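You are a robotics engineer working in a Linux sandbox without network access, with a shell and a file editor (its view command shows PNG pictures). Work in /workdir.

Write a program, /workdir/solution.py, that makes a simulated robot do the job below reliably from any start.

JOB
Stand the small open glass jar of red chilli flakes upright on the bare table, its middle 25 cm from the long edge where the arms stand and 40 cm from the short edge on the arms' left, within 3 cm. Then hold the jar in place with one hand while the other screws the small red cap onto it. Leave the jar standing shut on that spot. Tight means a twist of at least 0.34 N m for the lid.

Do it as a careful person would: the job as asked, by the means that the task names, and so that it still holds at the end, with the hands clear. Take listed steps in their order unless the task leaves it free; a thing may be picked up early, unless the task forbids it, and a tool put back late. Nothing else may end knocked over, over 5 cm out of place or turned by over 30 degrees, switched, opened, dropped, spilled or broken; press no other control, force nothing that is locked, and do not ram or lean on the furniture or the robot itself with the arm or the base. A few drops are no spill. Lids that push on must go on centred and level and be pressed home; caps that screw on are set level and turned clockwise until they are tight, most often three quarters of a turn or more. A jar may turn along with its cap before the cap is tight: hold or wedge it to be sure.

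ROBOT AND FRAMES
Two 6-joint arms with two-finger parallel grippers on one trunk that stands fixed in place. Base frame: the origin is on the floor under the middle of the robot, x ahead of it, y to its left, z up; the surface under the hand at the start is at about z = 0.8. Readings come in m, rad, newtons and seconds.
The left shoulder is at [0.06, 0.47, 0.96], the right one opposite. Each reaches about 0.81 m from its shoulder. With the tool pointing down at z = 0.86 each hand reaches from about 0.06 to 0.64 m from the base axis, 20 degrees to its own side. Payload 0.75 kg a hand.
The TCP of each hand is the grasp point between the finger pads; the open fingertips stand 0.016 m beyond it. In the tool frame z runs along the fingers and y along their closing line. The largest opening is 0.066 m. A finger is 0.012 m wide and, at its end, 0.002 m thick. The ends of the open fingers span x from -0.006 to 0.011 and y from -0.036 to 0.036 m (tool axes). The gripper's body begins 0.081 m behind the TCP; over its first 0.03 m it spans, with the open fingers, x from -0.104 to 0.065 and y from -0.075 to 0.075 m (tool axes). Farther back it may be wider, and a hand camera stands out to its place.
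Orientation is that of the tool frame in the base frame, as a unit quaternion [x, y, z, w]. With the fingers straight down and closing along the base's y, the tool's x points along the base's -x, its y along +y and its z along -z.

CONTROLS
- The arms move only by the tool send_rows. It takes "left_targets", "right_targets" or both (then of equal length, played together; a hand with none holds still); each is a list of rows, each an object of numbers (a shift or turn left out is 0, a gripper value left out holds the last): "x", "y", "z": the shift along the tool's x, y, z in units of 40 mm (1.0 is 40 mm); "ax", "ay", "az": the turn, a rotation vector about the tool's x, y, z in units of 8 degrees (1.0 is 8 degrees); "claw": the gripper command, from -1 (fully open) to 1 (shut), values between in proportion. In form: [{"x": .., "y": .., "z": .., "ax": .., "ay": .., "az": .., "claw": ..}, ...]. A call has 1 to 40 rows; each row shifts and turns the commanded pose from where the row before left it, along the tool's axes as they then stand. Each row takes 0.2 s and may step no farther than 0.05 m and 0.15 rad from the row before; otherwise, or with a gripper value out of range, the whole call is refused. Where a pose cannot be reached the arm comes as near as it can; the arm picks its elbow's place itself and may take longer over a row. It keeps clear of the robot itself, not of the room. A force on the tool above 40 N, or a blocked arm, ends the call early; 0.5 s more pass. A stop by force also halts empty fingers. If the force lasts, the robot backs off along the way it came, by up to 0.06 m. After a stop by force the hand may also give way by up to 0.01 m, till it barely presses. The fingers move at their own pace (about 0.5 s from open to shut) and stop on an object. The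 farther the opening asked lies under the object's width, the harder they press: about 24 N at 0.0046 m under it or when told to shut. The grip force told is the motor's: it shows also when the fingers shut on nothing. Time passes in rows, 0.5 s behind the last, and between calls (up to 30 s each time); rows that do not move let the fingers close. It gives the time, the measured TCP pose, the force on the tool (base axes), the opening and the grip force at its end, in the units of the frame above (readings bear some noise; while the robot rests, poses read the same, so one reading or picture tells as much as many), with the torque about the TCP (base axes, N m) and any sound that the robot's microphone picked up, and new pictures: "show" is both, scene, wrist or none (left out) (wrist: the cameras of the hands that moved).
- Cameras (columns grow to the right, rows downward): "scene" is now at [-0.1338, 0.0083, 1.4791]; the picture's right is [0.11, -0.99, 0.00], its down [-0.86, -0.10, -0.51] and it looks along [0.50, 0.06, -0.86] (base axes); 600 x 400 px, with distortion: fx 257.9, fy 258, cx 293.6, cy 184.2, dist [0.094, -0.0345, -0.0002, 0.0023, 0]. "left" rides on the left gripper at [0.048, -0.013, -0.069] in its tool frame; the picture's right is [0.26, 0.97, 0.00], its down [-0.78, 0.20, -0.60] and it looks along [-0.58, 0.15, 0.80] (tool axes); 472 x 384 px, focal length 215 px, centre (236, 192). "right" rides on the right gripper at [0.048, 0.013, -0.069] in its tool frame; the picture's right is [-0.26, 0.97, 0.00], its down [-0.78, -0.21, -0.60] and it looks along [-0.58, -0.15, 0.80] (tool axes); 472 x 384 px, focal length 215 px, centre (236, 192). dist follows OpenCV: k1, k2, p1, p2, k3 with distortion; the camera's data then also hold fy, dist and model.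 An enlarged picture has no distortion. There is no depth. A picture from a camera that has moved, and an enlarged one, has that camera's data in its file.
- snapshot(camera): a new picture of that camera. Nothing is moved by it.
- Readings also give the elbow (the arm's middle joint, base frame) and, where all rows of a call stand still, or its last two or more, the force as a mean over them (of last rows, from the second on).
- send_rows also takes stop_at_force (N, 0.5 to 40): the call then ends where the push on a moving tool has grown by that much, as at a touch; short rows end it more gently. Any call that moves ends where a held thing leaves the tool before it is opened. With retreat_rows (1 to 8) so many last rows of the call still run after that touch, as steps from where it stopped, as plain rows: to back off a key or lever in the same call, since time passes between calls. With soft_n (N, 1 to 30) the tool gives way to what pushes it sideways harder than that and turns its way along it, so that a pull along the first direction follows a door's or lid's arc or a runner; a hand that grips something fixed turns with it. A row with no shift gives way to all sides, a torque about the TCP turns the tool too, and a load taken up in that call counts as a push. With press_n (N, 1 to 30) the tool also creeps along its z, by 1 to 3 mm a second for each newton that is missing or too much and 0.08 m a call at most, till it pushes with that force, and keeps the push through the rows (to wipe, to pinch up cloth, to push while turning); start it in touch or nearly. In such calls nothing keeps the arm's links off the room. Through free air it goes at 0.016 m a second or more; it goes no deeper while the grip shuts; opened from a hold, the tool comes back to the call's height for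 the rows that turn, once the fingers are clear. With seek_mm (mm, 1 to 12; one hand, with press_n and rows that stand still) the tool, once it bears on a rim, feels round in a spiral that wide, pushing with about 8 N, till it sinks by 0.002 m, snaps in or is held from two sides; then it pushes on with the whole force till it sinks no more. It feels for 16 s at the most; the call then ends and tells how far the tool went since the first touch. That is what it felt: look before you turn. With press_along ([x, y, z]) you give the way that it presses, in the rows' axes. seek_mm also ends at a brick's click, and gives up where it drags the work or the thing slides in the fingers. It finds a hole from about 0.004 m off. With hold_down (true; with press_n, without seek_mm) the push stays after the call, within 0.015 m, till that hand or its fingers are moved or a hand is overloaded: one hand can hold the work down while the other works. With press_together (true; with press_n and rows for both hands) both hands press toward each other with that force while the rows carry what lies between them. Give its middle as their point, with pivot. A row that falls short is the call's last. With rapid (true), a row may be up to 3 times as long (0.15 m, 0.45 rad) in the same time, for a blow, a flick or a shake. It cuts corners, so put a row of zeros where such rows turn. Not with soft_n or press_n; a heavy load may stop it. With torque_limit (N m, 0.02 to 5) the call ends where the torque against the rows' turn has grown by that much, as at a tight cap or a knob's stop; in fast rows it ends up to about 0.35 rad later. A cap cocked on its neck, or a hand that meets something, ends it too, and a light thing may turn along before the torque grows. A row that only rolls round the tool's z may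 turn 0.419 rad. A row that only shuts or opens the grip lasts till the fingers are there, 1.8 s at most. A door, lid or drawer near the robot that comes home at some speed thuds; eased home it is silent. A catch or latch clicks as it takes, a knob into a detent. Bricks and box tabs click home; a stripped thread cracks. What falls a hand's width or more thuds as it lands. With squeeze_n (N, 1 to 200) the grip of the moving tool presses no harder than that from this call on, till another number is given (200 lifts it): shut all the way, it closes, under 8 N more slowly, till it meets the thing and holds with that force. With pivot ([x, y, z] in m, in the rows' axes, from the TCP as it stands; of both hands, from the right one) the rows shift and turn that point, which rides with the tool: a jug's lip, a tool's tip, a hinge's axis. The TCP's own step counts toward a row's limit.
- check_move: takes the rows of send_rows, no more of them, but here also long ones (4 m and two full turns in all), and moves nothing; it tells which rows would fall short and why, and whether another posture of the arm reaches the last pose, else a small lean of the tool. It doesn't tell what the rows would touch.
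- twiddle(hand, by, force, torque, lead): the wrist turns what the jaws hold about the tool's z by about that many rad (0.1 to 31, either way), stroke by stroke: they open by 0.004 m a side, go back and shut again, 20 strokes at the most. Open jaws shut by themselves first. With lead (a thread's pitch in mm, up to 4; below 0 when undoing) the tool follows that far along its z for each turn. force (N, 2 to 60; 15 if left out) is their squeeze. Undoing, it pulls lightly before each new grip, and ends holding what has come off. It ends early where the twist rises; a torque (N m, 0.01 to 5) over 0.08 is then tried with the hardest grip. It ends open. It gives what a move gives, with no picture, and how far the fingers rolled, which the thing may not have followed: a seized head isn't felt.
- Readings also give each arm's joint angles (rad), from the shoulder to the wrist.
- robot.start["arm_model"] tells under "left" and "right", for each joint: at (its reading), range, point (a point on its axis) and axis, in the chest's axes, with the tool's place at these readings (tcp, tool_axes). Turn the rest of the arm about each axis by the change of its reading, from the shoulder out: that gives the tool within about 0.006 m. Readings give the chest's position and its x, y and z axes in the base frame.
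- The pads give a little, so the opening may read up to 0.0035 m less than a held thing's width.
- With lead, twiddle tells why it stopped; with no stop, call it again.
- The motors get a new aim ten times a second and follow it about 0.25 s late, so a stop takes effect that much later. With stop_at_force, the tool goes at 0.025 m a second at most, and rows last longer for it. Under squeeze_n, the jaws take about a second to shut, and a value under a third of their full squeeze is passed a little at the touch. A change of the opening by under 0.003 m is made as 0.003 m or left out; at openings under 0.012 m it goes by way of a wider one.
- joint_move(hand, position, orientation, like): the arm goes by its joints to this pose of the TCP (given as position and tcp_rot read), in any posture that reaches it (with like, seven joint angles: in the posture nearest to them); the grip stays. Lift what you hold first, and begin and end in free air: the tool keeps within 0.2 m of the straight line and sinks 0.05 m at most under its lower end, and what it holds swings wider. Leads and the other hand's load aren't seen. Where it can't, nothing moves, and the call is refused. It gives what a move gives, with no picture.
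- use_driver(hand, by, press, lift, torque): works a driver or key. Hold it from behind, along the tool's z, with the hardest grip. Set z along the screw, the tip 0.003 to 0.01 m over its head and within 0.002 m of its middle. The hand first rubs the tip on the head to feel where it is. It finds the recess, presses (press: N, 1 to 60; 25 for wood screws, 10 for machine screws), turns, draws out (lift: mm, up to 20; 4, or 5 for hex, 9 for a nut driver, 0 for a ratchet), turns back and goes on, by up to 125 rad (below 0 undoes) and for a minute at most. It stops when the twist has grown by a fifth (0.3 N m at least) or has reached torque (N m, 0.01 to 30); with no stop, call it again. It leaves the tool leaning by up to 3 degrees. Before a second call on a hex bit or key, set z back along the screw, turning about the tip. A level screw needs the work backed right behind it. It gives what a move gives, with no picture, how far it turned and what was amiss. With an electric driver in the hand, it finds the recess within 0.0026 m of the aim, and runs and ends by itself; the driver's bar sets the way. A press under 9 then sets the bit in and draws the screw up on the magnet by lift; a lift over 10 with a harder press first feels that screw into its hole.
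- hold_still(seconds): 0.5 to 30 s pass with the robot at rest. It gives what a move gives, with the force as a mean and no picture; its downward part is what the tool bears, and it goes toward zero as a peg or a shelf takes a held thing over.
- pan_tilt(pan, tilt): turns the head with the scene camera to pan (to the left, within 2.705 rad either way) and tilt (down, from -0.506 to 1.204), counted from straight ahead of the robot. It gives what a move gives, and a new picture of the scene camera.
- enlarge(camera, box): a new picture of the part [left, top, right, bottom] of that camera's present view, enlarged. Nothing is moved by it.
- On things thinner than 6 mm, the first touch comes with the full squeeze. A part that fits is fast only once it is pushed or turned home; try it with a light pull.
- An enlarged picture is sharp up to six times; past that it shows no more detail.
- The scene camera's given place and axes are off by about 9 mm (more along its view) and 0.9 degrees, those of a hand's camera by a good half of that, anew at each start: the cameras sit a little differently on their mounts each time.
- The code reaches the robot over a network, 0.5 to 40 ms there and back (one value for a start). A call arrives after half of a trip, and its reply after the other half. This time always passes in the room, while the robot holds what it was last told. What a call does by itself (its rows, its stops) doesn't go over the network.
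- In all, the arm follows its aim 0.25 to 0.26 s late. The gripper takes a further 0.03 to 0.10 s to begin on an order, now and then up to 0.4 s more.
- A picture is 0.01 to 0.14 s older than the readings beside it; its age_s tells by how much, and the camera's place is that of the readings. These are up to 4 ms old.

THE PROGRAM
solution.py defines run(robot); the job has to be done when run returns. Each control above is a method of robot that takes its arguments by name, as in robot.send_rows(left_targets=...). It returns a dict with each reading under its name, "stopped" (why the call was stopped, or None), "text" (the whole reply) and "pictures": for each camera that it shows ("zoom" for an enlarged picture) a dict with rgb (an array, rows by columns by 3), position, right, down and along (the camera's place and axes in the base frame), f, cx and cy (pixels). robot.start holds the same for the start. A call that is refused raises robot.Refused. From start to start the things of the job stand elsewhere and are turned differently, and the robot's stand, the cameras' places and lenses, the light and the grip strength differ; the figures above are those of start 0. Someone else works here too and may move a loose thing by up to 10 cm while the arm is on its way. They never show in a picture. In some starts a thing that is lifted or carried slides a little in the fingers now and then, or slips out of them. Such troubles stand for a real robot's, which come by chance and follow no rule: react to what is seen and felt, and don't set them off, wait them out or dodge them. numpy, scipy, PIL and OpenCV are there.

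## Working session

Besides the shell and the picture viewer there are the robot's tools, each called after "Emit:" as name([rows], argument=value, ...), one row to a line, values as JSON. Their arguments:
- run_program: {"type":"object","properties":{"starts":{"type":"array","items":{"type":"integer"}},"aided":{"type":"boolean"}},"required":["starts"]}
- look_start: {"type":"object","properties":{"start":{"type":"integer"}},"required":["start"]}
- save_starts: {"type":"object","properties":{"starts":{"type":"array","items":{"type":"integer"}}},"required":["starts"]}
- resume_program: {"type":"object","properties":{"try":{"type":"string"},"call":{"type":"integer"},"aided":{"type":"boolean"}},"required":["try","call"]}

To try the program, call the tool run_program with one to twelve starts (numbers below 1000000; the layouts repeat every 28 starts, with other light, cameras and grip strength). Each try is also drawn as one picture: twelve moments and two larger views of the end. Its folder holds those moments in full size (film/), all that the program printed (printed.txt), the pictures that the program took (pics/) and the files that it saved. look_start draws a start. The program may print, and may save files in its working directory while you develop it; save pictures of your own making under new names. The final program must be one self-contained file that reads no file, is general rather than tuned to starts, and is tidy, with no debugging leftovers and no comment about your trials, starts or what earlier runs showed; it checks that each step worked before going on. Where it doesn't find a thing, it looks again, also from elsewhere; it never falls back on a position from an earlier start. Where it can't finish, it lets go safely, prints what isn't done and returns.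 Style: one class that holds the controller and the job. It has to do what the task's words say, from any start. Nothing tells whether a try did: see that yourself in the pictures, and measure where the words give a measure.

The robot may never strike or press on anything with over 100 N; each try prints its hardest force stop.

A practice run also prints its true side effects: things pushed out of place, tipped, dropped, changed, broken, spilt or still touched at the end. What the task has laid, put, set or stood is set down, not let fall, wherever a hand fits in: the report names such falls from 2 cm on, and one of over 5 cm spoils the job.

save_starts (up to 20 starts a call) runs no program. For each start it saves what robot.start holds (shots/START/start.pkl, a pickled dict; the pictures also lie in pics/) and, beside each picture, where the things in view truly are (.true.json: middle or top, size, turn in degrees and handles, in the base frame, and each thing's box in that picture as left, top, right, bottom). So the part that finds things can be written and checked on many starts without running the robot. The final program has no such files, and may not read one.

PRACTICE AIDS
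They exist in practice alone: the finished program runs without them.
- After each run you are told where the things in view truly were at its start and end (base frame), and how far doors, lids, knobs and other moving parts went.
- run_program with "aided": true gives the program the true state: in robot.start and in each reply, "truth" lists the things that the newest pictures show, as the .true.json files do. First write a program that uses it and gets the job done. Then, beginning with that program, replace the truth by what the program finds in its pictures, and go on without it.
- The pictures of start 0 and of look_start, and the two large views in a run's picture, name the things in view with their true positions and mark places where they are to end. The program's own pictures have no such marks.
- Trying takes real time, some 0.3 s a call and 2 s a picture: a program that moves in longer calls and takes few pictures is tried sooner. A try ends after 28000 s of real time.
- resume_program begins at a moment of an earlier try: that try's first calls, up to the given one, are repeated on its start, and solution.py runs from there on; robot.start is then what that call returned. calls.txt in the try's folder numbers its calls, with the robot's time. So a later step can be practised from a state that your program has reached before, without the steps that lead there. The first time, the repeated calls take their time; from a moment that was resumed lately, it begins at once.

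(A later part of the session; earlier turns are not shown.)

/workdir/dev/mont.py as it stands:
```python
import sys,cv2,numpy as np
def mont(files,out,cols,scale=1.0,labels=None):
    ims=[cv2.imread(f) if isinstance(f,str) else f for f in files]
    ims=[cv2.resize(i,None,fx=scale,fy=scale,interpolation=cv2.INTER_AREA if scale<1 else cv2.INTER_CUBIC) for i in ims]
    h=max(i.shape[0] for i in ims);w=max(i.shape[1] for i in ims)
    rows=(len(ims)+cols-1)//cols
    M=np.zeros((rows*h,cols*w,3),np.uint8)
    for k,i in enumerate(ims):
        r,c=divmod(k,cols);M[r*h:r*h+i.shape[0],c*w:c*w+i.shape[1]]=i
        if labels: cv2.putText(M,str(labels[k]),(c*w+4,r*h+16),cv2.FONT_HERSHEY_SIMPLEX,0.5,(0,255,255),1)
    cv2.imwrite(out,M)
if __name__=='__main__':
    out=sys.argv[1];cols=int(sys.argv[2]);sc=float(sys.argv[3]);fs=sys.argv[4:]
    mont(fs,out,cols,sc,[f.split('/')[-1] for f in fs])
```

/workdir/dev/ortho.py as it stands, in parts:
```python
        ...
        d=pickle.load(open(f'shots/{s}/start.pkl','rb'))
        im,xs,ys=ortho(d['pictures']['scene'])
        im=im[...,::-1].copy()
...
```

View /workdir/dev/o.png

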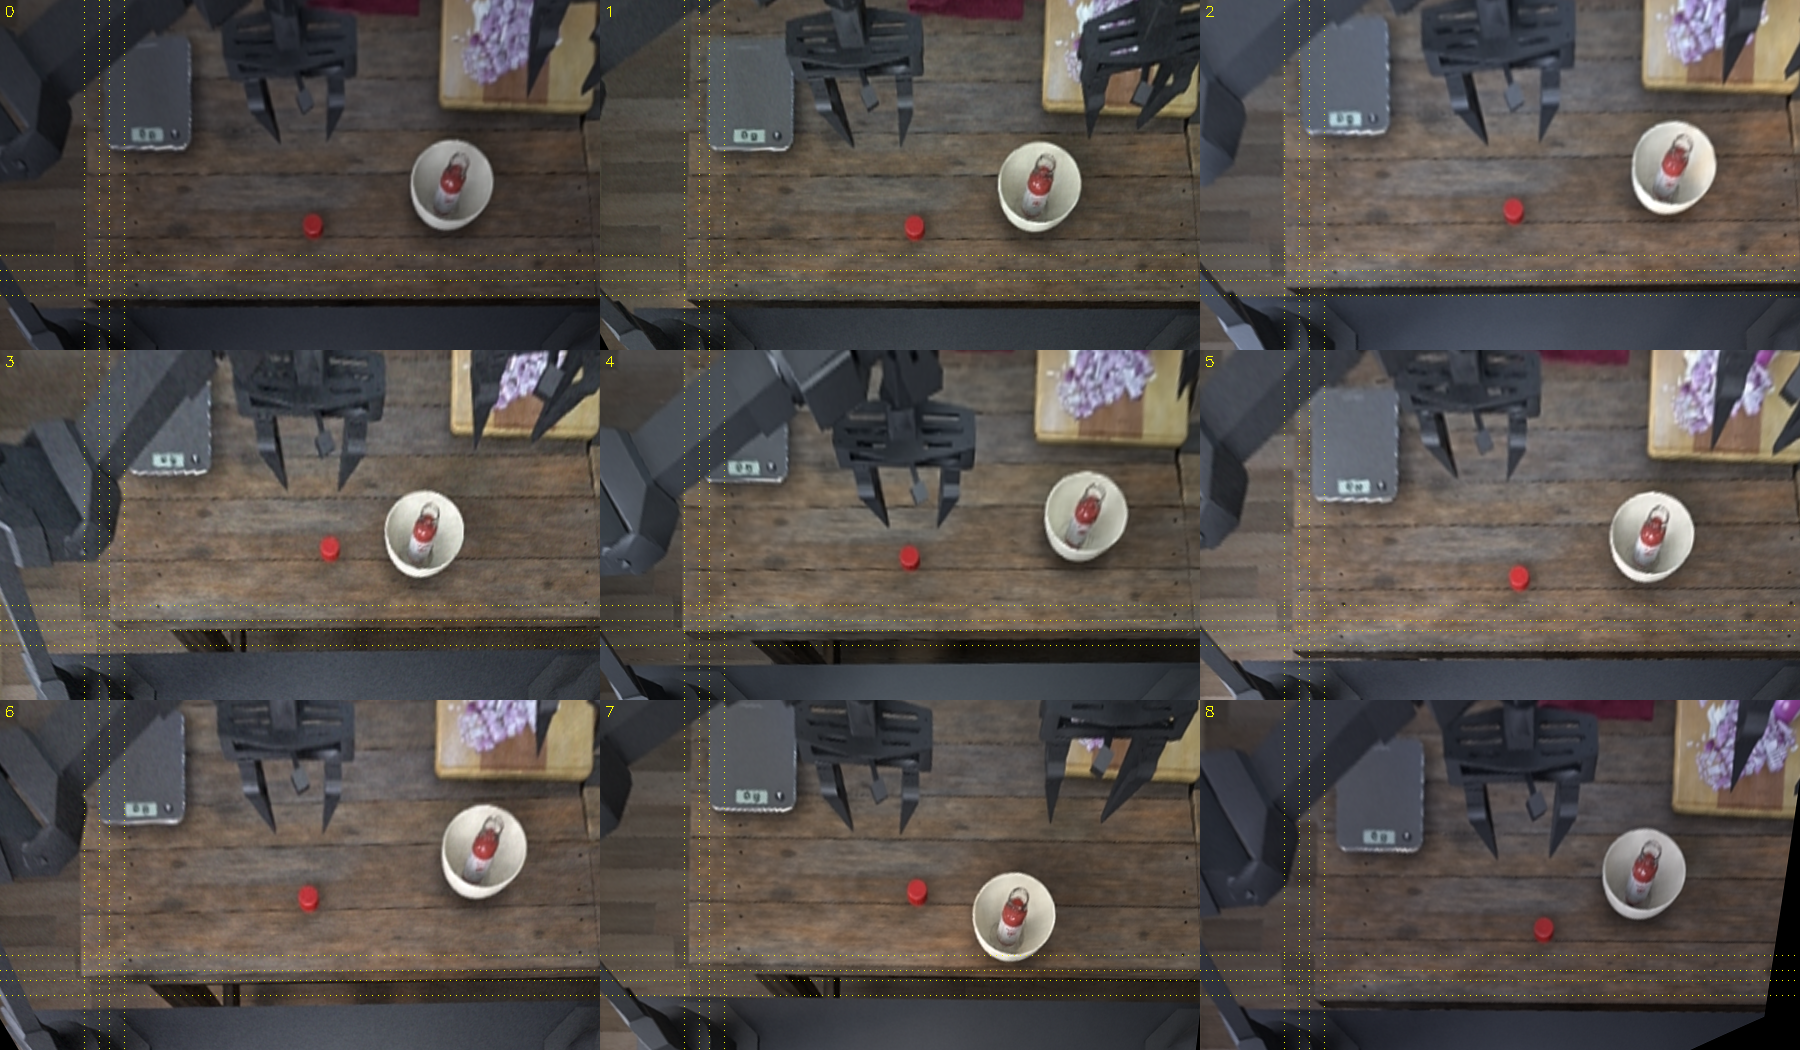

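```bash
cd /workdir && cat > dev/kin.py <<'E'
import pickle,numpy as np
from scipy.spatial.transform import Rotation as Rot
from scipy.optimize import least_squares
class Arm:
    def __init__(s,m):
        s.at=np.array(m['at']);s.pt=np.array(m['point']);s.ax=np.array(m['axis']);s.rng=np.array(m['range'])
        s.tcp=np.array(m['tcp']);s.R=np.array(m['tool_axes']).T
    def fk(s,q,full=False):
        R=np.eye(3);t=np.zeros(3);pts=[];axs=[]
        for i in range(7):
            pts.append(R@s.pt[i]+t+[0,0,0.96]);axs.append(R@s.ax[i])
            if i==2: continue
            Ri=Rot.from_rotvec(s.ax[i]/np.linalg.norm(s.ax[i])*(q[i]-s.at[i])).as_matrix()
            t=R@(s.pt[i]-Ri@s.pt[i])+t;R=R@Ri
        p=R@s.tcp+t+[0,0,0.96]
        return (p,R@s.R,pts,axs) if full else (p,R@s.R)
    def ik(s,p,R,q0=None):
        q0=s.at if q0 is None else q0
        idx=[0,1,3,4,5,6]
        def f(x):
            q=np.zeros(7);q[idx]=x;pp,RR=s.fk(q)
            return np.r_[pp-p,0.2*Rot.from_matrix(RR@R.T).as_rotvec()]
        r=least_squares(f,np.array(q0)[idx],bounds=(s.rng[idx,0],s.rng[idx,1]))
        q=np.zeros(7);q[idx]=r.x
        return q,np.linalg.norm(r.fun)
def tool(az,pitch):
    z=np.array([np.cos(az)*np.cos(pitch),np.sin(az)*np.cos(pitch),-np.sin(pitch)])
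    y=np.array([-np.sin(az),np.cos(az),0]);return np.stack([np.cross(y,z),y,z],1)
if __name__=='__main__':
    np.set_printoptions(precision=3,suppress=True)
    d=pickle.load(open('shots/0/start.pkl','rb'))
    L=Arm(d['arm_model']['left']);Rr=Arm(d['arm_model']['right'])
    p,R,pts,axs=L.fk(L.at,True)
    print([np.linalg.norm(pts[3]-pts[1]),np.linalg.norm(pts[5]-pts[3]),np.linalg.norm(p-pts[5])])
    for g in [(0.46,0.13),(0.51,0.13),(0.46,0.08),(0.51,0.08),(0.50,0.09)]:
        for z in (0.90,0.92,0.94):
            q,e=L.ik(np.array([*g,z]),tool(0,np.pi/2));print('L',g,z,q,round(e,4))
        az=np.arctan2(g[1]+0.47,g[0]-0.06)
        for pit,z in ((10,0.85),(15,0.85),(20,0.85),(30,0.89),(40,0.88),(45,0.88)):
            q,e=Rr.ik(np.array([*g,z]),tool(az,np.radians(pit)));print('   R',pit,z,q,round(e,4))
E
python3 dev/kin.py; python3 -c "
import sys;sys.path.insert(0,'dev')
from mont import mont
r=[1,2,3,7,11,12]
mont([f'shots/{s}/pics/000_{c}.png' for s in r for c in ('left','right')],'dev/m.png',4,1.0,[s for s in r for c in 'lr'])
"
```

```text
[np.float64(0.3058713781967839), np.float64(0.30000594994099705), np.float64(0.1997218315557916)]
L (0.46, 0.13) 0.9 [0.704 0.661 0.    1.113 0.001 1.368 0.704] 0.0
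L (0.46, 0.13) 0.92 [0.704 0.646 0.    1.071 0.001 1.425 0.704] 0.0
L (0.46, 0.13) 0.94 [0.704 0.636 0.    1.022 0.001 1.484 0.704] 0.0
   R 10 0.85 [ 0.983  1.016  0.     1.21   0.    -0.479 -0.001] 0.0
   R 15 0.85 [ 0.983  0.988  0.     1.199  0.    -0.354 -0.001] 0.0
   R 20 0.85 [ 0.983  0.969  0.     1.173  0.    -0.222 -0.001] 0.0
   R 30 0.89 [ 0.983  0.888  0.     1.07   0.     0.138 -0.001] 0.0
   R 40 0.88 [ 0.983  0.948  0.     0.886  0.     0.436 -0.001] 0.0
   R 45 0.88 [ 0.983  0.997  0.     0.746  0.     0.614 -0.001] 0.0
L (0.51, 0.13) 0.9 [0.647 0.848 0.    0.77  0.001 1.524 0.646] 0.0
L (0.51, 0.13) 0.92 [0.647 0.846 0.    0.707 0.001 1.589 0.646] 0.0
L (0.51, 0.13) 0.94 [0.647 0.854 0.    0.625 0.001 1.663 0.646] 0.0
   R 10 0.85 [ 0.927  1.115  0.     0.994  0.    -0.363 -0.001] 0.0
   R 15 0.85 [ 0.927  1.091  0.     0.979  0.    -0.237 -0.001] 0.0
   R 20 0.85 [ 0.927  1.077  0.     0.946  0.    -0.103 -0.001] 0.0
   R 30 0.89 [ 0.927  1.02   0.     0.807  0.     0.268 -0.001] 0.0
   R 40 0.88 [ 0.927  1.144  0.     0.498  0.     0.627 -0.001] 0.0
   R 45 0.88 [ 0.927  1.222  0.     0.308  0.     0.811 -0.001] 0.0055
L (0.46, 0.08) 0.9 [0.773 0.817 0.    0.828 0.001 1.497 0.772] 0.0
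L (0.46, 0.08) 0.92 [0.773 0.812 0.    0.77  0.001 1.56  0.772] 0.0
L (0.46, 0.08) 0.94 [0.773 0.815 0.    0.698 0.001 1.629 0.772] 0.0
   R 10 0.85 [ 0.942  0.905  0.     1.459  0.    -0.617 -0.001] 0.0
   R 15 0.85 [ 0.942  0.873  0.     1.451  0.    -0.49  -0.001] 0.0
   R 20 0.85 [ 0.942  0.848  0.     1.43   0.    -0.358 -0.001] 0.0
   R 30 0.89 [ 0.942  0.745  0.     1.349 -0.017  0.001  0.017] 0.0
   R 40 0.88 [ 0.942  0.78   0.     1.212  0.     0.277 -0.001] 0.0
   R 45 0.88 [ 0.942  0.804  0.     1.12   0.     0.433 -0.001] 0.0
L (0.51, 0.08) 0.9 [0.714 1.143 0.    0.196 0.001 1.788 0.713] 0.0042
L (0.51, 0.08) 0.92 [0.714 1.111 0.    0.196 0.001 1.809 0.713] 0.0077
L (0.51, 0.08) 0.94 [0.714 1.078 0.    0.196 0.001 1.828 0.713] 0.0117
   R 10 0.85 [ 0.885  0.985  0.     1.278  0.    -0.517 -0.001] 0.0
   R 15 0.85 [ 0.885  0.956  0.     1.268  0.    -0.391 -0.001] 0.0
   R 20 0.85 [ 0.885  0.935  0.     1.244  0.    -0.259 -0.001] 0.0
   R 30 0.89 [ 0.885  0.848  0.     1.148  0.     0.099 -0.001] 0.0
   R 40 0.88 [ 0.885  0.899  0.     0.981  0.     0.389 -0.001] 0.0
   R 45 0.88 [ 0.885  0.938  0.     0.861  0.     0.558 -0.001] 0.0
L (0.5, 0.09) 0.9 [0.712 0.979 0.    0.52  0.001 1.644 0.712] 0.0
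L (0.5, 0.09) 0.92 [0.712 1.009 0.    0.393 0.001 1.74  0.712] 0.0
L (0.5, 0.09) 0.94 [0.712 1.074 0.    0.196 0.001 1.865 0.712] 0.0019
   R 10 0.85 [ 0.905  0.989  0.     1.268  0.    -0.511 -0.001] 0.0
   R 15 0.85 [ 0.905  0.961  0.     1.258  0.    -0.386 -0.001] 0.0
   R 20 0.85 [ 0.905  0.94   0.     1.234  0.    -0.254 -0.001] 0.0
   R 30 0.89 [ 0.905  0.853  0.     1.137  0.     0.105 -0.001] 0.0
   R 40 0.88 [ 0.905  0.906  0.     0.968  0.     0.396 -0.001] 0.0
   R 45 0.88 [ 0.905  0.946  0.     0.845  0.     0.566 -0.001] 0.0
```

View /workdir/dev/m.png

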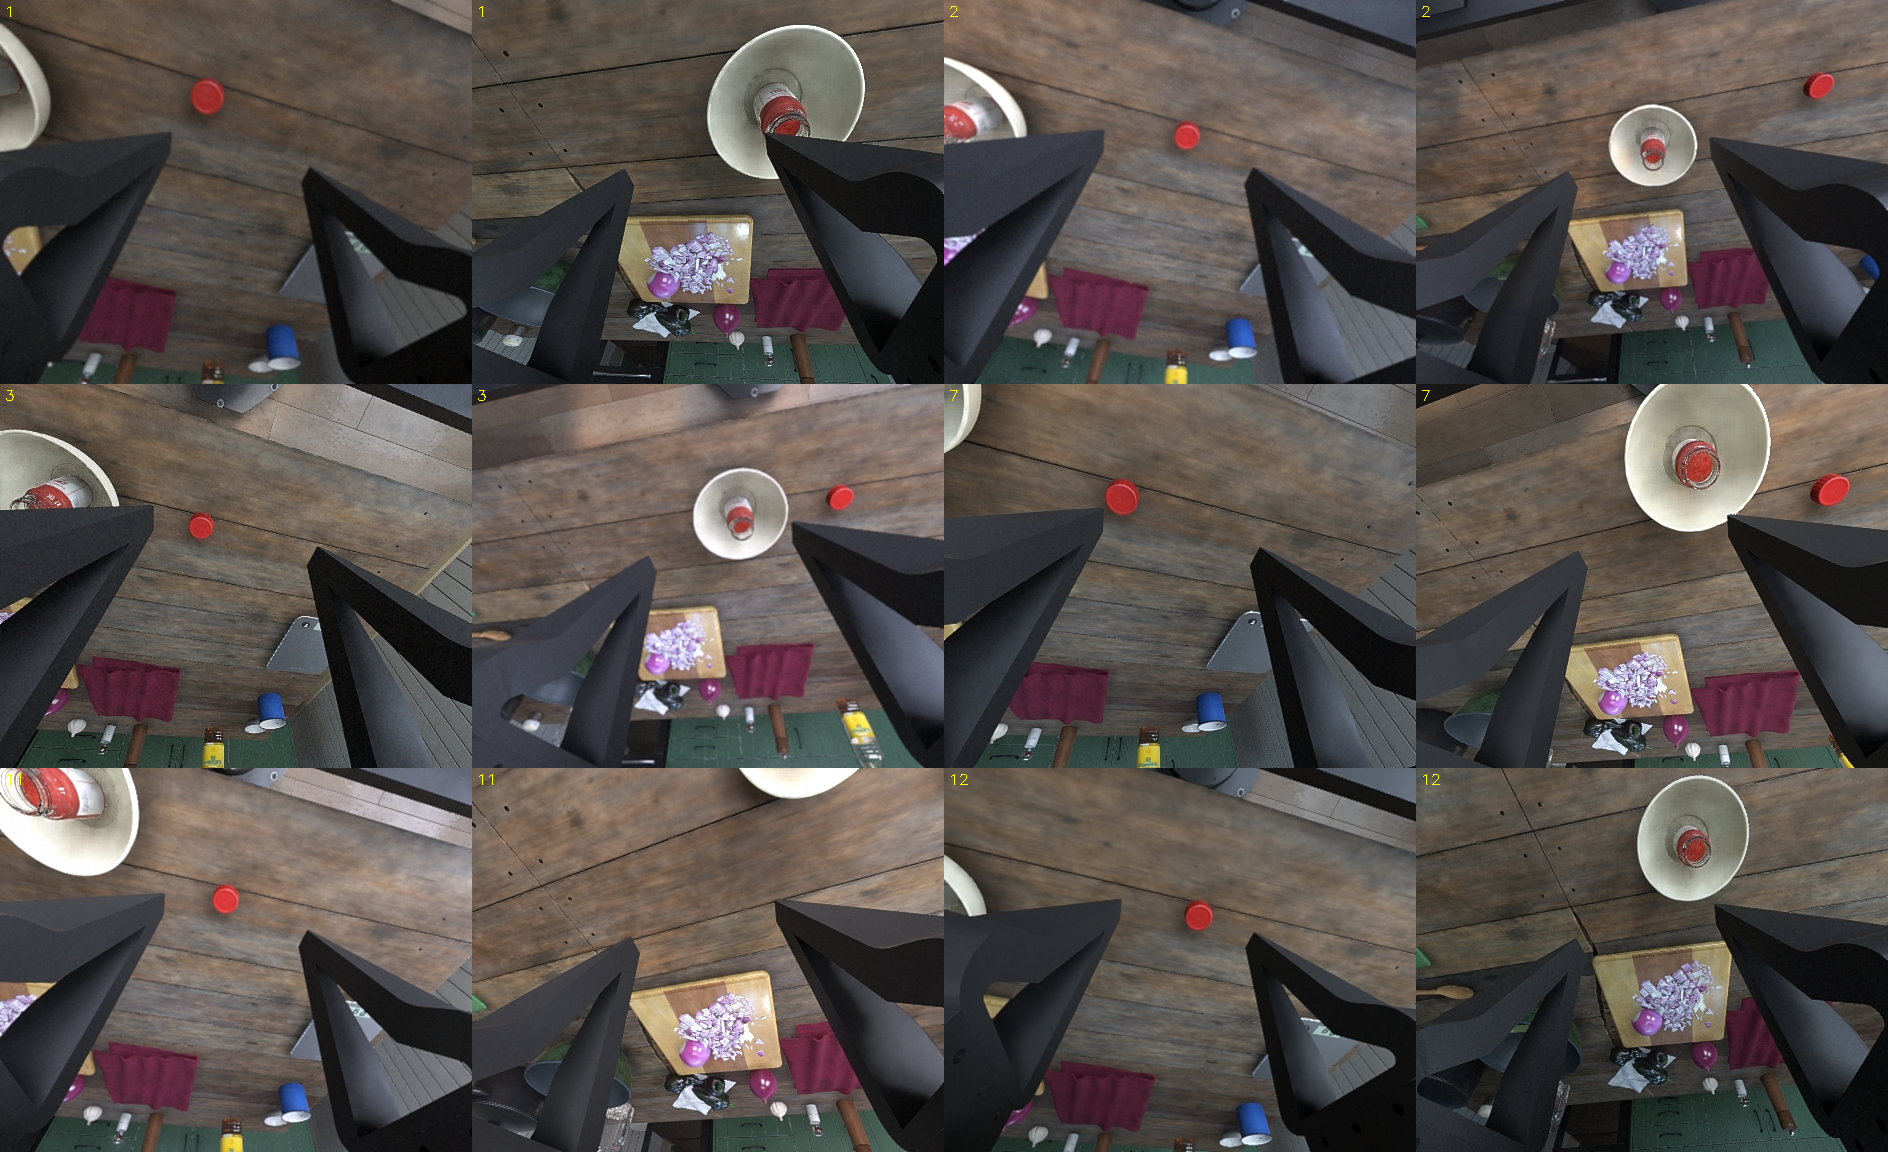

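```bash
cd /workdir && cat > dev/base.py <<'E'
import pickle,numpy as np,cv2
from scipy.spatial.transform import Rotation as Rot
np.set_printoptions(precision=4,suppress=True,linewidth=200)
def tool(az,pitch):
    z=np.array([np.cos(az)*np.cos(pitch),np.sin(az)*np.cos(pitch),-np.sin(pitch)])
    y=np.array([-np.sin(az),np.cos(az),0]);return np.stack([np.cross(y,z),y,z],1)
def project(p,P):
    P=np.asarray(P,float)-p['position']
    x=P@p['right'];y=P@p['down'];z=P@p['along']
    x=x/z;y=y/z
    if p.get('dist') is not None:
        k1,k2,p1,p2,k3=p['dist'];r2=x*x+y*y
        k=1+k1*r2+k2*r2*r2+k3*r2**3
        x,y=x*k+2*p1*x*y+p2*(r2+2*x*x),y*k+p1*(r2+2*y*y)+2*p2*x*y
    return np.stack([p['f']*x+p['cx'],p.get('fy',p['f'])*y+p['cy']],-1)
class B:
    def __init__(s,robot):
        s.r=robot;s.last=robot.start;s.log=[('start',{},robot.start)]
        s.cmd={h:s.pose(h) for h in('left','right')}
    def pose(s,h):
        return np.array(s.last[h+'_position']),Rot.from_quat(s.last[h+'_tcp_rot']).as_matrix()
    def call(s,name,tag='',**k):
        try: o=getattr(s.r,name)(**k)
        except s.r.Refused as e:
            print('REFUSED',name,e);return None
        if 'left_position' in o: s.last=o
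        s.log.append((name+':'+tag,k,o));return o
    def rows(s,h,p,R,step=0.03,turn=0.12,claw=None):
        p0,R0=s.cmd[h];rv=Rot.from_matrix(R0.T@R).as_rotvec()
        n=int(max(1,np.ceil(np.linalg.norm(p-p0)/step),np.ceil(np.linalg.norm(rv)/turn)))
        out=[]
        for i in range(n):
            Ri=R0@Rot.from_rotvec(rv*i/n).as_matrix()
            d=Ri.T@(p-p0)/n/0.04;a=rv/n/np.radians(8)
            row=dict(x=d[0],y=d[1],z=d[2],ax=a[0],ay=a[1],az=a[2]);row={k:float(v) for k,v in row.items()}
            if claw is not None: row['claw']=claw
            out.append(row)
        return out
    def move(s,h,p,R=None,tag='',step=0.03,turn=0.12,claw=None,**k):
        p=np.array(p,float);R=s.cmd[h][1] if R is None else R
        rows=s.rows(h,p,R,step,turn,claw)
        for i in range(0,len(rows),40):
            o=s.call('send_rows',tag,**{h+'_targets':rows[i:i+40]},**k)
        s.cmd[h]=(p,R);s.report(h,tag);return o
    def report(s,h,tag=''):
        p,R=s.cmd[h];pm,Rm=s.pose(h);o=s.last
        print(tag,h,'t',o['time'],'cmd',p,'dp mm',np.round((pm-p)*1000,1),'dR',np.round(np.degrees(Rot.from_matrix(Rm@R.T).as_rotvec()),2),'F',o[h+'_wrist_force'],'T',o[h+'_torque'],'gap',o[h+'_finger_gap'],o[h+'_grasp_force'],o['stopped'])
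    def save(s):
        pickle.dump(s.log,open('log.pkl','wb'))
    def truth(s,name):
        for n,k,o in s.log[::-1]:
            t=o.get('truth')
            if t:
                for th in (t['things'] if isinstance(t,dict) else t):
                    if th['name']==name: return th
E
cat dev/base.py > solution.py; cat >> solution.py <<'E'
def run(robot):
    b=B(robot)
    print(str(robot.start.get('truth'))[:1500])
    try:
        sc=robot.start['pictures']['scene']
        jar=np.array([0.39,-0.19,0.858]);lid=np.array([0.35,0.07,0.809])
        for P in (jar,lid):
            u,v=project(sc,P)
            o=b.call('enlarge',camera='scene',box=[int(u-50),int(v-33),int(u+50),int(v+33)])
            print(o['text']);print({k:(v.shape if k=='rgb' else v) for k,v in o['pictures']['zoom'].items()})
        D=tool(0,np.pi/2)
        o=b.move('left',[0.35,0.07,0.95],D,'a',show='wrist');print(o['text'])
        o=b.call('send_rows',left_targets=[{}]);b.report('left','zero')
        o=b.call('send_rows',left_targets=[{}]);b.report('left','zero')
        b.move('left',[0.35,0.07,0.88],D,'b',show='wrist')
        b.move('left',[0.352,0.07,0.88],D,'b+2')
        b.move('left',[0.354,0.07,0.88],D,'b+4')
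        b.move('left',[0.356,0.07,0.88],D,'b+6')
        b.move('left',[0.350,0.07,0.88],D,'b0')
        b.move('left',[0.35,0.07,0.84],D,'c',show='wrist')
        b.move('left',[0.30,0.1,0.95],tool(np.pi/2,np.pi/2),'side',show='both')
        u,v=project(sc,[0.3,0.1,1.03])
        b.call('enlarge',camera='scene',box=[int(u-120),max(0,int(v-80)),int(u+120),max(0,int(v-80))+160])
        b.move('left',[0.46,0.13,0.95],D,'g0',show='wrist')
        b.move('left',[0.46,0.13,0.95],tool(-0.8,np.pi/2),'g1',show='wrist')
        b.move('left',[0.46,0.13,0.95],tool(-1.6,np.pi/2),'g2',show='wrist')
        b.move('left',[0.46,0.13,0.95],tool(0,np.pi/2),'g3',show='wrist')
        b.move('left',[0.46,0.13,0.95],tool(0.8,np.pi/2),'g4',show='wrist')
        b.move('left',[0.46,0.13,0.95],tool(1.6,np.pi/2),'g5',show='wrist')
        b.move('left',[0.35,0.3,1.0],tool(0,np.pi/2),'away')
        az=np.arctan2(jar[1]+0.47,jar[0]-0.06)
        R=tool(az,np.radians(50))
        b.move('right',jar+[0,0,0.03]-0.14*R[:,2],R,'r0',show='both')
        b.move('right',jar+[0,0,0.03]-0.07*R[:,2],R,'r1',show='both')
        o=b.call('enlarge',camera='right',box=[136,92,336,255])
        R=tool(0.98,np.radians(15))
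        b.move('right',[0.42,-0.05,1.05],R,'r2')
        b.move('right',[0.46,0.13,1.0],R,'r3',show='both')
        u,v=project(sc,[0.42,0.07,1.03])
        b.call('enlarge',camera='scene',box=[int(u-120),max(0,int(v-80)),int(u+120),max(0,int(v-80))+160])
        print(b.call('check_move',right_targets=b.rows('right',np.array([0.46,0.13,0.85]),R))['text'])
    finally:
        b.save()
E
```

```text
(no output)
```

Emit:
run_program(starts=[0], aided=true)

```text
start 0: the program ran to its end; ended at 37 s after 27 calls; force stops 0; side effects: none; picture: runs/003_start0/film.png
truly, at the start (base frame, m): spice jar middle [0.39, -0.19, 0.858], turned -90.0 degrees; plank table top [0.77, -0.39, 0.8], turned -90.0 degrees; lid middle [0.35, 0.07, 0.809], turned -90.0 degrees; cereal bowl middle [0.39, -0.19, 0.834], turned -90.0 degrees; onion piece middle [0.64, -0.282, 0.82], turned 49.0 degrees; onion piece middle [0.646, -0.308, 0.822], turned -90.0 degrees; onion piece middle [0.658, -0.259, 0.82], turned 47.0 degrees; onion piece middle [0.659, -0.277, 0.82], turned -90.0 degrees; onion piece middle [0.681, -0.256, 0.82], turned -149.0 degrees; onion piece middle [0.663, -0.381, 0.822], turned -90.0 degrees
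truly, at the end (base frame, m): spice jar middle [0.39, -0.19, 0.858], turned -90.0 degrees; lid middle [0.35, 0.07, 0.809], turned -90.0 degrees; kitchen scale tare button middle [0.524, 0.34, 0.819], slid to -0.0 (shut 0.0, open 0.002); kitchen scale middle [0.61, 0.395, 0.809], turned -90.0 degrees; cereal bowl middle [0.39, -0.19, 0.834], turned -90.0 degrees
truly, parts that move: kitchen scale tare button slides from 0 (shut) to 2 (open) mm: -0 at the start, -0 to -0 on the way, -0 at the end

b+2 left t 4.7 cmd [0.352 0.07  0.88 ] dp mm [-0.2 -1.2  8.1] dR [-0.34 -0.34 -0.  ] F [-3.1, 4.2, 3.3] T [0.16, -0.01, 0.0] gap 0.066 0.0 None
b+4 left t 5.4 cmd [0.354 0.07  0.88 ] dp mm [-1.   0.2  5.1] dR [-0.23 -0.11 -0.  ] F [-10.5, 12.6, -0.8] T [-0.02, -0.11, 0.01] gap 0.066 0.0 None
b+6 left t 6.2 cmd [0.356 0.07  0.88 ] dp mm [-1.4  0.9  5.2] dR [-0.23 -0.11 -0.  ] F [-10.2, 14.2, -0.4] T [0.12, 0.07, 0.03] gap 0.066 0.1 None
b0 left t 6.9 cmd [0.35 0.07 0.88] dp mm [ 1.9 -0.4  3.3] dR [-0.23 -0.11 -0.11] F [6.7, -8.7, 4.1] T [0.32, 0.18, -0.05] gap 0.066 0.0 None
c left t 7.8 cmd [0.35 0.07 0.84] dp mm [ 3.2 -1.3  8.9] dR [-0.8  -0.46 -0.11] F [3.0, -3.5, 5.3] T [0.3, 0.13, -0.03] gap 0.066 0.0 None
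side left t 11.2 cmd [0.3  0.1  0.95] dp mm [ 1.2  0.2 -9. ] dR [ 0.89  0.41 -0.16] F [7.5, -9.4, -3.9] T [-0.33, -0.16, -0.04] gap 0.066 0.0 None
g0 left t 14.6 cmd [0.46 0.13 0.95] dp mm [-3.3 -0.5  4.9] dR [-0.34  0.23 -0.  ] F [-19.3, 16.3, -6.4] T [-0.31, -0.19, 0.04] gap 0.066 0.0 None
g1 left t 16.6 cmd [0.46 0.13 0.95] dp mm [-1.2 -1.   4. ] dR [-0.47  0.07  0.3 ] F [2.8, -3.2, 4.4] T [0.23, 0.23, 0.02] gap 0.066 0.0 None
g2 left t 18.6 cmd [0.46 0.13 0.95] dp mm [-0.7 -0.9  4.1] dR [-0.41 -0.08  0.54] F [-11.4, 10.0, -2.5] T [-0.21, -0.12, 0.09] gap 0.066 0.0 None
g3 left t 21.9 cmd [0.46 0.13 0.95] dp mm [-0.3 -0.7  3.7] dR [-0.34 -0.11 -0.69] F [-5.9, 4.4, 0.6] T [0.17, 0.05, -0.08] gap 0.066 0.0 None
g4 left t 23.8 cmd [0.46 0.13 0.95] dp mm [-0.5 -0.4  3.6] dR [-0.41  0.08 -0.55] F [-4.1, 3.2, 0.6] T [0.23, 0.14, -0.02] gap 0.066 0.0 None
g5 left t 25.9 cmd [0.46 0.13 0.95] dp mm [-0.5 -0.3  3.5] dR [-0.41  0.08 -0.05] F [-12.7, 11.3, -3.9] T [-0.22, -0.16, -0.01] gap 0.066 0.1 None
away left t 29.2 cmd [0.35 0.3  1.  ] dp mm [ 0.3 -2.1 -2.5] dR [-0.34  0.46  0.23] F [13.7, -9.0, 1.2] T [-0.27, -0.3, 0.06] gap 0.066 0.0 None
r0 right t 31.6 cmd [ 0.3214 -0.2482  0.9952] dp mm [ 1.2  0.7 -2. ] dR [-0.38  0.63  0.1 ] F [9.2, 10.4, 1.7] T [-0.23, 0.2, 0.02] gap 0.066 0.0 None
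r1 right t 32.7 cmd [ 0.3557 -0.2191  0.9416] dp mm [-2.3 -3.6 -0.7] dR [ 0.02  0.4  -0.03] F [-9.5, -7.0, -0.9] T [-0.26, 0.25, 0.03] gap 0.066 0.0 None
r2 right t 35.2 cmd [ 0.42 -0.05  1.05] dp mm [-0.8 -4.7 -2. ] dR [-0.55  0.27 -0.19] F [-9.6, -11.8, 0.6] T [-0.31, 0.12, -0.13] gap 0.066 0.1 None
r3 right t 37.1 cmd [0.46 0.13 1.  ] dp mm [ 1.2 -3.2 -1. ] dR [-0.48  0.22  0.14] F [-12.4, -20.3, -0.3] T [0.25, -0.19, 0.06] gap 0.066 0.0 None
every row is in reach
```

```bash
cd /workdir && ls runs/003_start0 runs/003_start0/pics && head -c 5000 runs/003_start0/printed.txt | cut -c1-700; cat runs/003_start0/calls.txt | cut -c1-200| head -8
```

```text
runs/003_start0:
calls.txt
film
film.png
log.pkl
pics
printed.txt
solution.py

runs/003_start0/pics:
000_left.json
000_left.png
000_right.json
000_right.png
000_scene.json
000_scene.png
001_zoom.json
001_zoom.png
002_zoom.json
002_zoom.png
003_left.json
003_left.png
006_left.json
006_left.png
012_left.json
012_left.png
013_left.json
013_left.png
013_scene.json
013_scene.png
014_zoom.json
014_zoom.png
015_left.json
015_left.png
016_left.json
016_left.png
018_left.json
018_left.png
019_left.json
019_left.png
021_left.json
021_left.png
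022_left.json
022_left.png
025_right.json
025_right.png
025_scene.json
025_scene.png
026_right.json
026_right.png
026_scene.json
026_scene.png
027_zoom.json
027_zoom.png
029_right.json
029_right.png
029_scene.json
029_scene.png
030_zoom.json
030_zoom.png
[{'name': 'spice jar', 'centre': [0.39, -0.19, 0.858], 'size': [0.043, 0.043, 0.1], 'yaw': -90.0, 'tilt': 0, 'foot_top_z': [0.808, 0.908]}, {'name': 'plank table', 'top': [0.77, -0.39, 0.8], 'size': [1.78, 1.06], 'yaw': -90.0}, {'name': 'lid', 'centre': [0.35, 0.07, 0.809], 'size': [0.039, 0.039, 0.018], 'yaw': -90.0, 'tilt': 0, 'foot_top_z': [0.8, 0.818]}, {'name': 'cereal bowl', 'centre': [0.39, -0.19, 0.834], 'size': [0.15, 0.148, 0.068], 'yaw': -90.0, 'tilt': 0, 'foot_top_z': [0.8, 0.868]}, {'name': 'onion piece', 'centre': [0.64, -0.282, 0.82], 'size': [0.017, 0.023, 0.003], 'yaw': 49.0, 'tilt': 0, 'foot_top_z': [0.818, 0.821]}, {'name': 'onion piece', 'centre': [0.646, -0.308, 0.822], 
6.04 times; it has an f, cx and cy of its own
{'position': array([-0.1338,  0.0083,  1.4791]), 'right': array([ 0.1118, -0.9937,  0.    ]), 'down': array([-0.8566, -0.0963, -0.5069]), 'along': array([ 0.5037,  0.0567, -0.862 ]), 'f': 1558.2, 'cx': -198.9, 'cy': 426.1, 'age_s': 0.106, 'rgb': (396, 600, 3)}
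6.02 times; it has an f, cx and cy of its own
{'position': array([-0.1338,  0.0083,  1.4791]), 'right': array([ 0.1118, -0.9937,  0.    ]), 'down': array([-0.8566, -0.0964, -0.5069]), 'along': array([ 0.5037,  0.0567, -0.862 ]), 'f': 1552.3, 'cx': 315.9, 'cy': 354.5, 'age_s': 0.113, 'rgb': (396, 600, 3)}
a left t 1.3 cmd [0.35 0.07 0.95] dp mm [ 0.9 -1.6  9.6] dR [-0.57 -0.34  0.11] F [2.8, -4.7, 6.8] T [0.33, 0.13, 0.03] gap 0.066 0.0 None
time: 1.3
left_position: [0.3509, 0.0684, 0.9596]
left_tcp_rot: [-0.001, 1.0, -0.005, 0.003]
left_wrist_force: [2.8, -4.7, 6.8]
left_torque: [0.33, 0.13, 0.03]
left_finger_gap: 0.066
left_grasp_force: 0.0
left_joint angles: [0.944, 0.497, 0.0, 1.192, 0.002, 1.438, 0.944]
left_elbow: [0.1751, 0.3119, 1.1949]
right_position: [0.3345, -0.2515, 1.0852]
right_tcp_rot: [-0.001, 1.0, -0.003, -0.003]
right_wrist_force: [0.7, 0.0, 1.0]
right_torque: [-0.03, 0.17, 0.04]
right_finger_gap: 0.066
right_grasp_force: 0.1
right_joint angles: [0.672, -0.019, 0.0, 1.51, -0.002, 1.66, 0.668]
right_elbow: [0.102, -0.437, 1.2611]
left joints allow a turn about the tool's z of: [4.014, -2.094]
chest position: [-0.0001, -0.0, 0.96]
chest axes: [[1.0, 0.0, 0.0], [0.0, 1.0, 0.0], [0.0, 0.0, 1.0]]
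head pan, tilt: [0.112, 1.038]
zero left t 2.1 cmd [0.35 0.07 0.95] dp mm [ 0.6 -1.4  8.4] dR [-0.46 -0.34  0.11] F [2.1, -4.5, 6.1] T [0.29, 0.14, 0.0] gap 0.066 0.0 None
zero left t 2.8 cmd [0.35 0.07 0.95] dp mm [ 0.6 -1.3  8.1] dR [-0.46 -0.34  0.11] F [3.1, -4.8, 5.6] T [0.35, 0.17, 0.04] gap 0.066 0.0 None
b left t 4.0 cmd [0.35 0.07 0.88] dp mm [ 1.7 -1.6 10.2] dR [-0.57 -0.46  0.23] F [2.0, -4.0, 5.7] T [0.33, 0.11, -0.01] gap 0.066 0.1 None
b+2 left t 4.7 cmd [0.352 0.07  0.88 ] dp mm [-0.2 -1.2  8.1] dR [-0.34 -0.34 -0.  ] F [-3.1, 4.2, 3.3] T [0.16, -0.01, 0.0] gap 0.066 0.0 None
b+4 left t 5.4 cmd [0.354 0.07  0.88 ] dp mm [-1.   0.2  5.1] dR [-0.23 -0.11 -0.  ] F [-10.5, 12.6, -0.8] T [-0.02, -0.11, 0.01] gap 0.066 0.0 None
b+6 left t 6.2 cmd [0.356 0.07  0.88 ] dp mm [-1.4  0.9  5.2] dR [-0.23 -0.11 -0.  ] F [-10.2, 14.2, -0.4] T [0.12, 0.07, 0.03] gap 0.066 0.1 None
b0 left t 6.9 cmd [0.35 0.07 0.88] dp mm [ 1.9 -0.4  3.3] dR [-0.23 -0.11 -0.11] F [6.7, -8.7, 4.1] T [0.32, 0.18, -0.05] gap 0.066 0.0 None
c left t 7.8 cmd [0.35 0.07 0.84] dp mm [ 3.2 -1.3  8.9] dR [-0.8  -0.46 -0.11] F [3.0, -3.5, 5.3] T [0.3, 0.13, -0.03] gap 0.066 0.0 None
side left t 11.2 cmd [0.3  0.1  0.95] dp mm [ 1.2  0.2 -9. ] dR [ 0.89  0.41 -0.16] F [7.5, -9.4, -3.9] T [-0.33, -0.16, -0.04] gap 0.066 0.0 None
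g0 left t 14.6 cmd [0.46 0.13 0.95] dp mm [-3.3 -0.5  4.9] dR [-0.34  0.23 -0.  ] F [-19.3, 16.3, -6.4] T [-0.31, -0.19, 0.04] gap 0.066 0.0 None
g1 left t 16.6 cmd [0.46 0.13 0.95] dp mm [-1.2 -1.   4. ] dR [-0.47  0.07  0.3 ] F [2.8, -3.2, 4.4] T [0.23, 0.23, 0.02] gap 0.066 0.0 None
g2 left t 18.6 cmd [0.46 0.13 0.95] dp mm [-0.7 -0.9  4.1] dR [-0.41 -0.08  0.54] F [-11.4, 10.0, -2.5] T [-0.21, -0.12, 0.09] gap 0.066 0.0 None
g3 left t 21.9 cmd [0.46 0.13 0.95] dp mm [-0.3 -0.7  3.7] dR [-0.34 -0.11 -0.69] F [-5.9, 4.4, 0.6] T [0.17, 0.05, -0.08] gap 0.066 0.0 None
g4 left t 23.8 cmd [0.46 0.13 0.95] dp mm [-0.5 -0.4  3.6] dR [-0.41  0.08 -0.55] F [-4.1, 3.2, 0.6] T [0.23, 0.14, -0.02] gap 0.066 0.0 None
g5 left t 25.9 cmd [0.46 0.13 0.95] dp mm [-0.5 -0.3  3.5] dR [-
1 0.1 s enlarge
2 0.1 s enlarge
3 1.3 s send_rows
4 2.1 s send_rows
5 2.8 s send_rows
6 4.0 s send_rows
7 4.7 s send_rows
8 5.4 s send_rows
```

```bash
cd /workdir && python3 dev/mont.py dev/m.png 4 0.8 runs/003_start0/pics/*.png
```

```text
(no output)
```

View /workdir/dev/m.png

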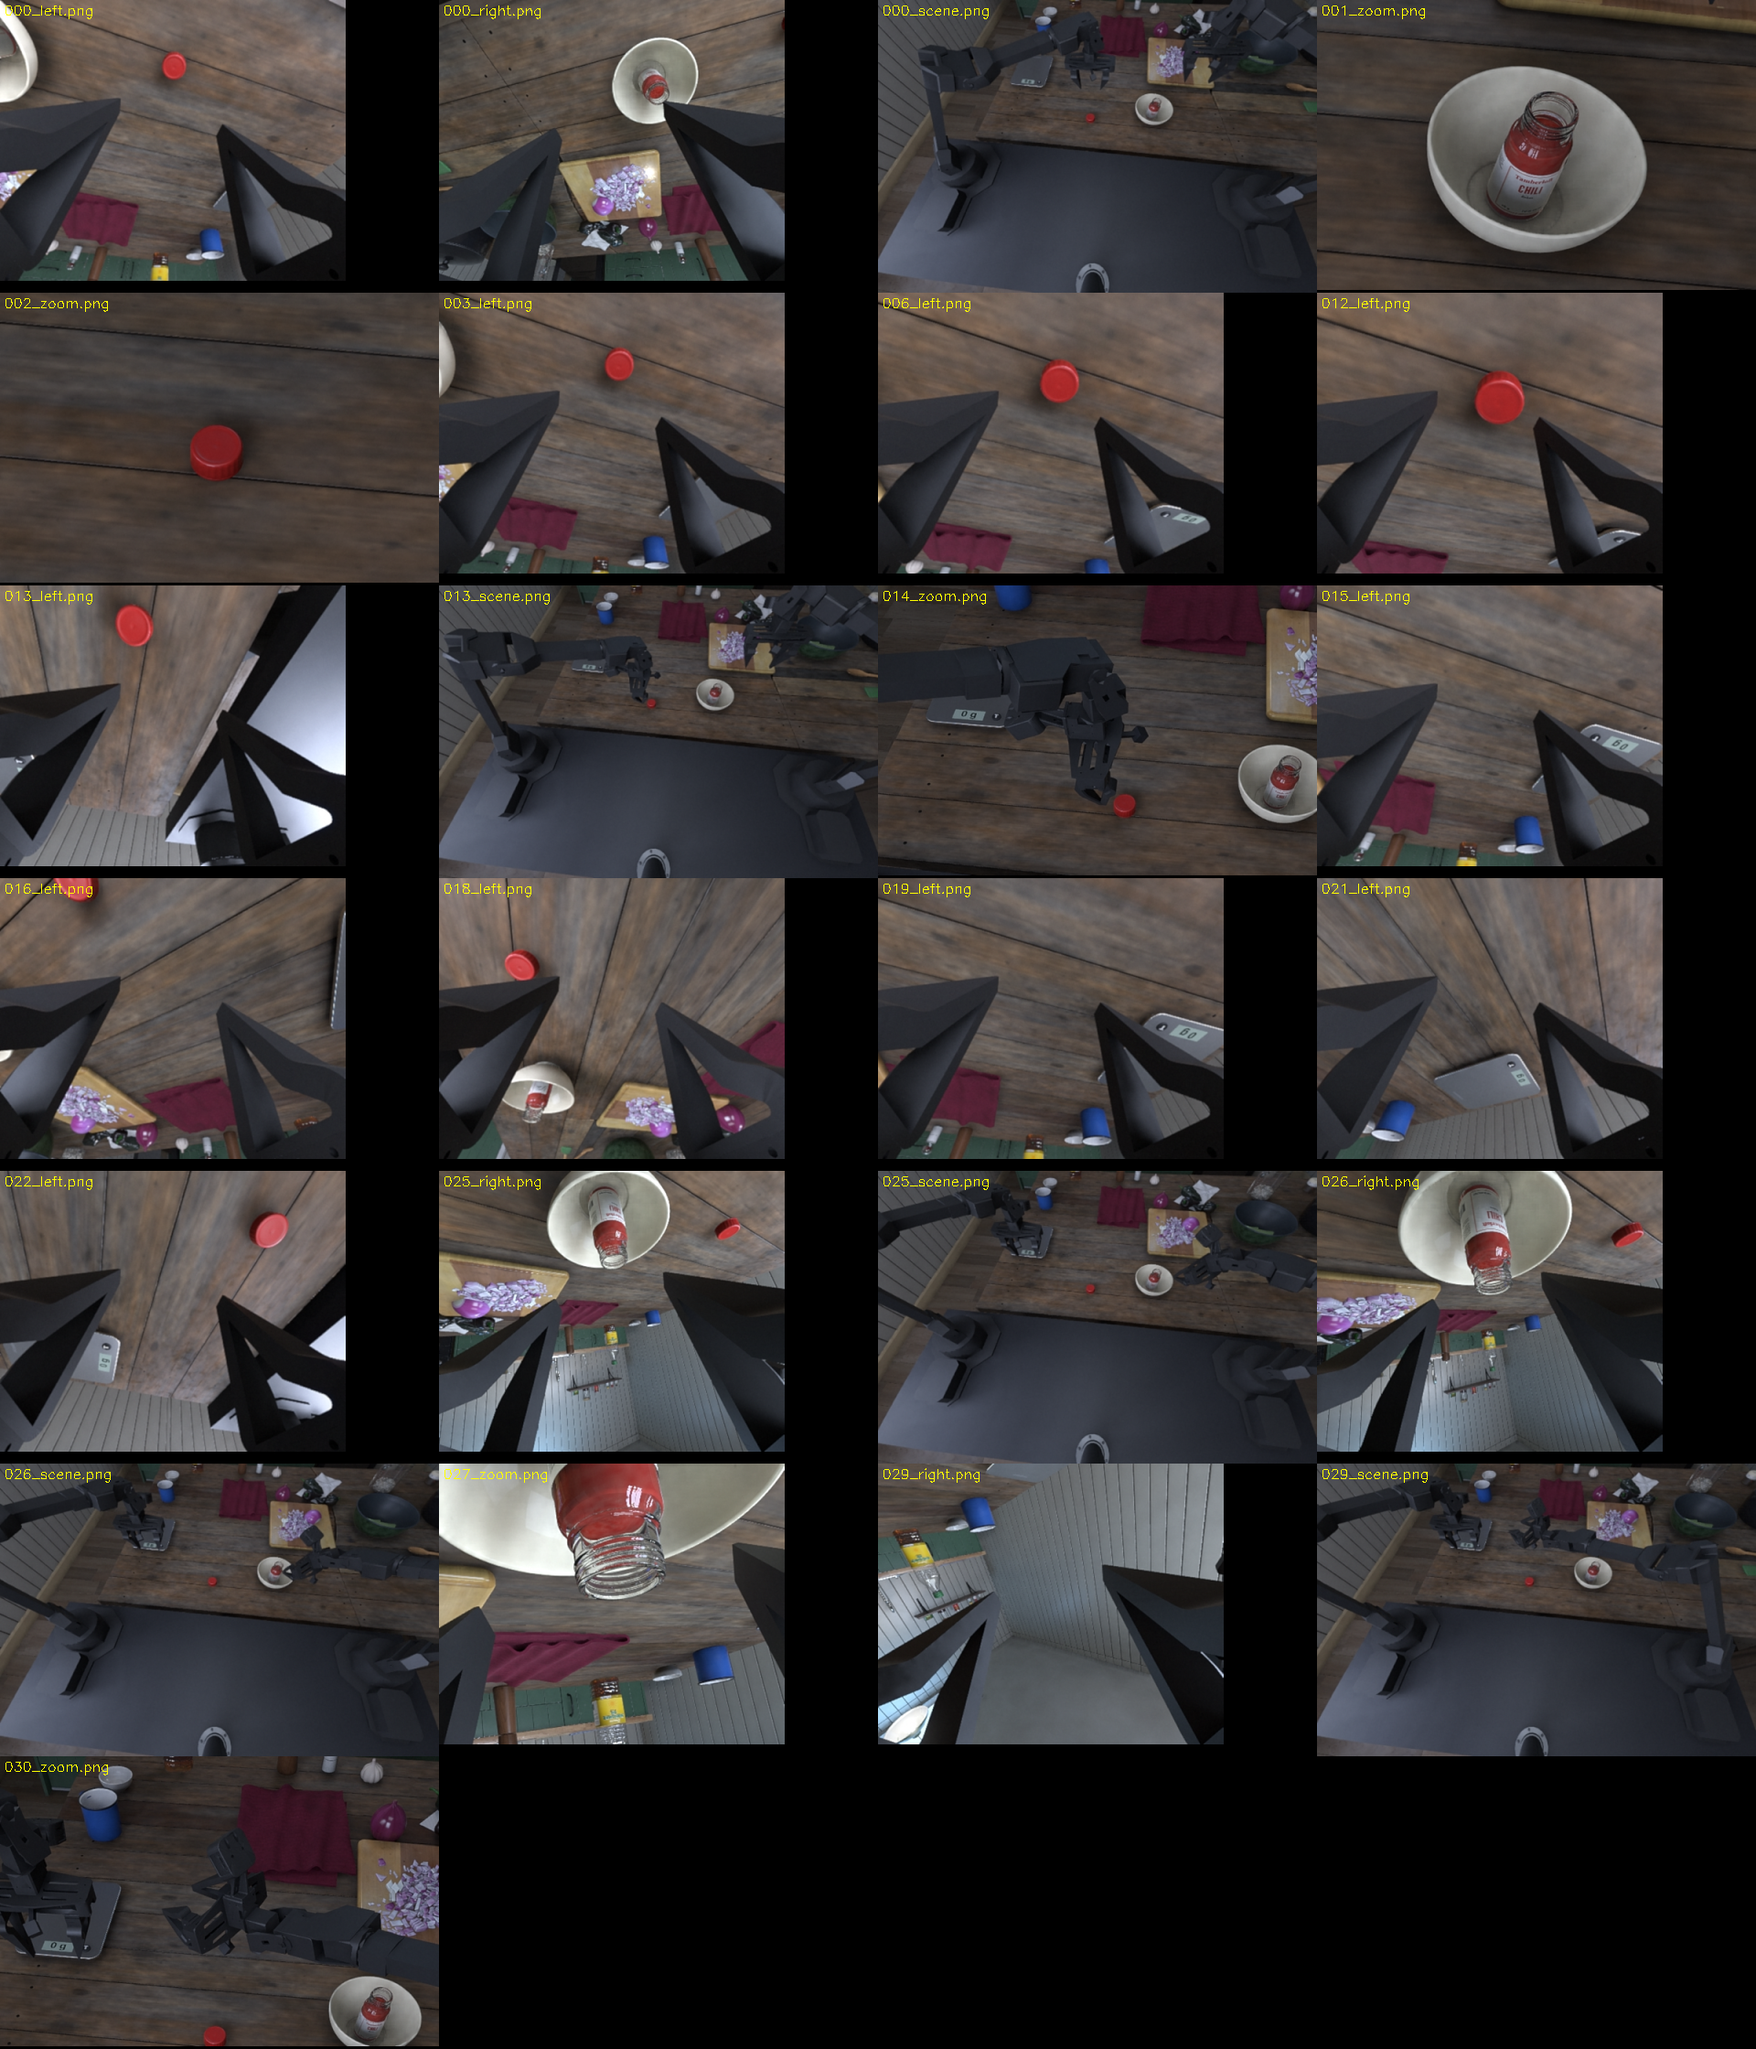

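```bash
cd /workdir && P=runs/003_start0/pics; python3 dev/mont.py dev/m.png 2 1.4 $P/001_zoom.png $P/027_zoom.png $P/014_zoom.png $P/030_zoom.png; cat $P/001_zoom.json; echo; cat $P/027_zoom.json; echo; cat $P/026_right.json
```

```text
{"position": [-0.1338, 0.0083, 1.4791], "right": [0.1118, -0.9937, 0.0], "down": [-0.8566, -0.0963, -0.5069], "along": [0.5037, 0.0567, -0.862], "f": 1558.2, "cx": -198.9, "cy": 426.1, "age_s": 0.106}
{"position": [0.2833, -0.2658, 0.9632], "right": [-0.4733, 0.8652, 0.1657], "down": [0.2994, -0.0189, 0.9539], "along": [0.8284, 0.5011, -0.2501], "f": 506.6, "cx": 236.0, "cy": 235.6, "age_s": 0.092}
{"position": [0.283, -0.266, 0.9635], "right": [-0.4733, 0.8652, 0.1656], "down": [0.2994, -0.0188, 0.954], "along": [0.8284, 0.5011, -0.2501], "f": 215.1, "cx": 236.0, "cy": 192.0, "age_s": 0.109}
```

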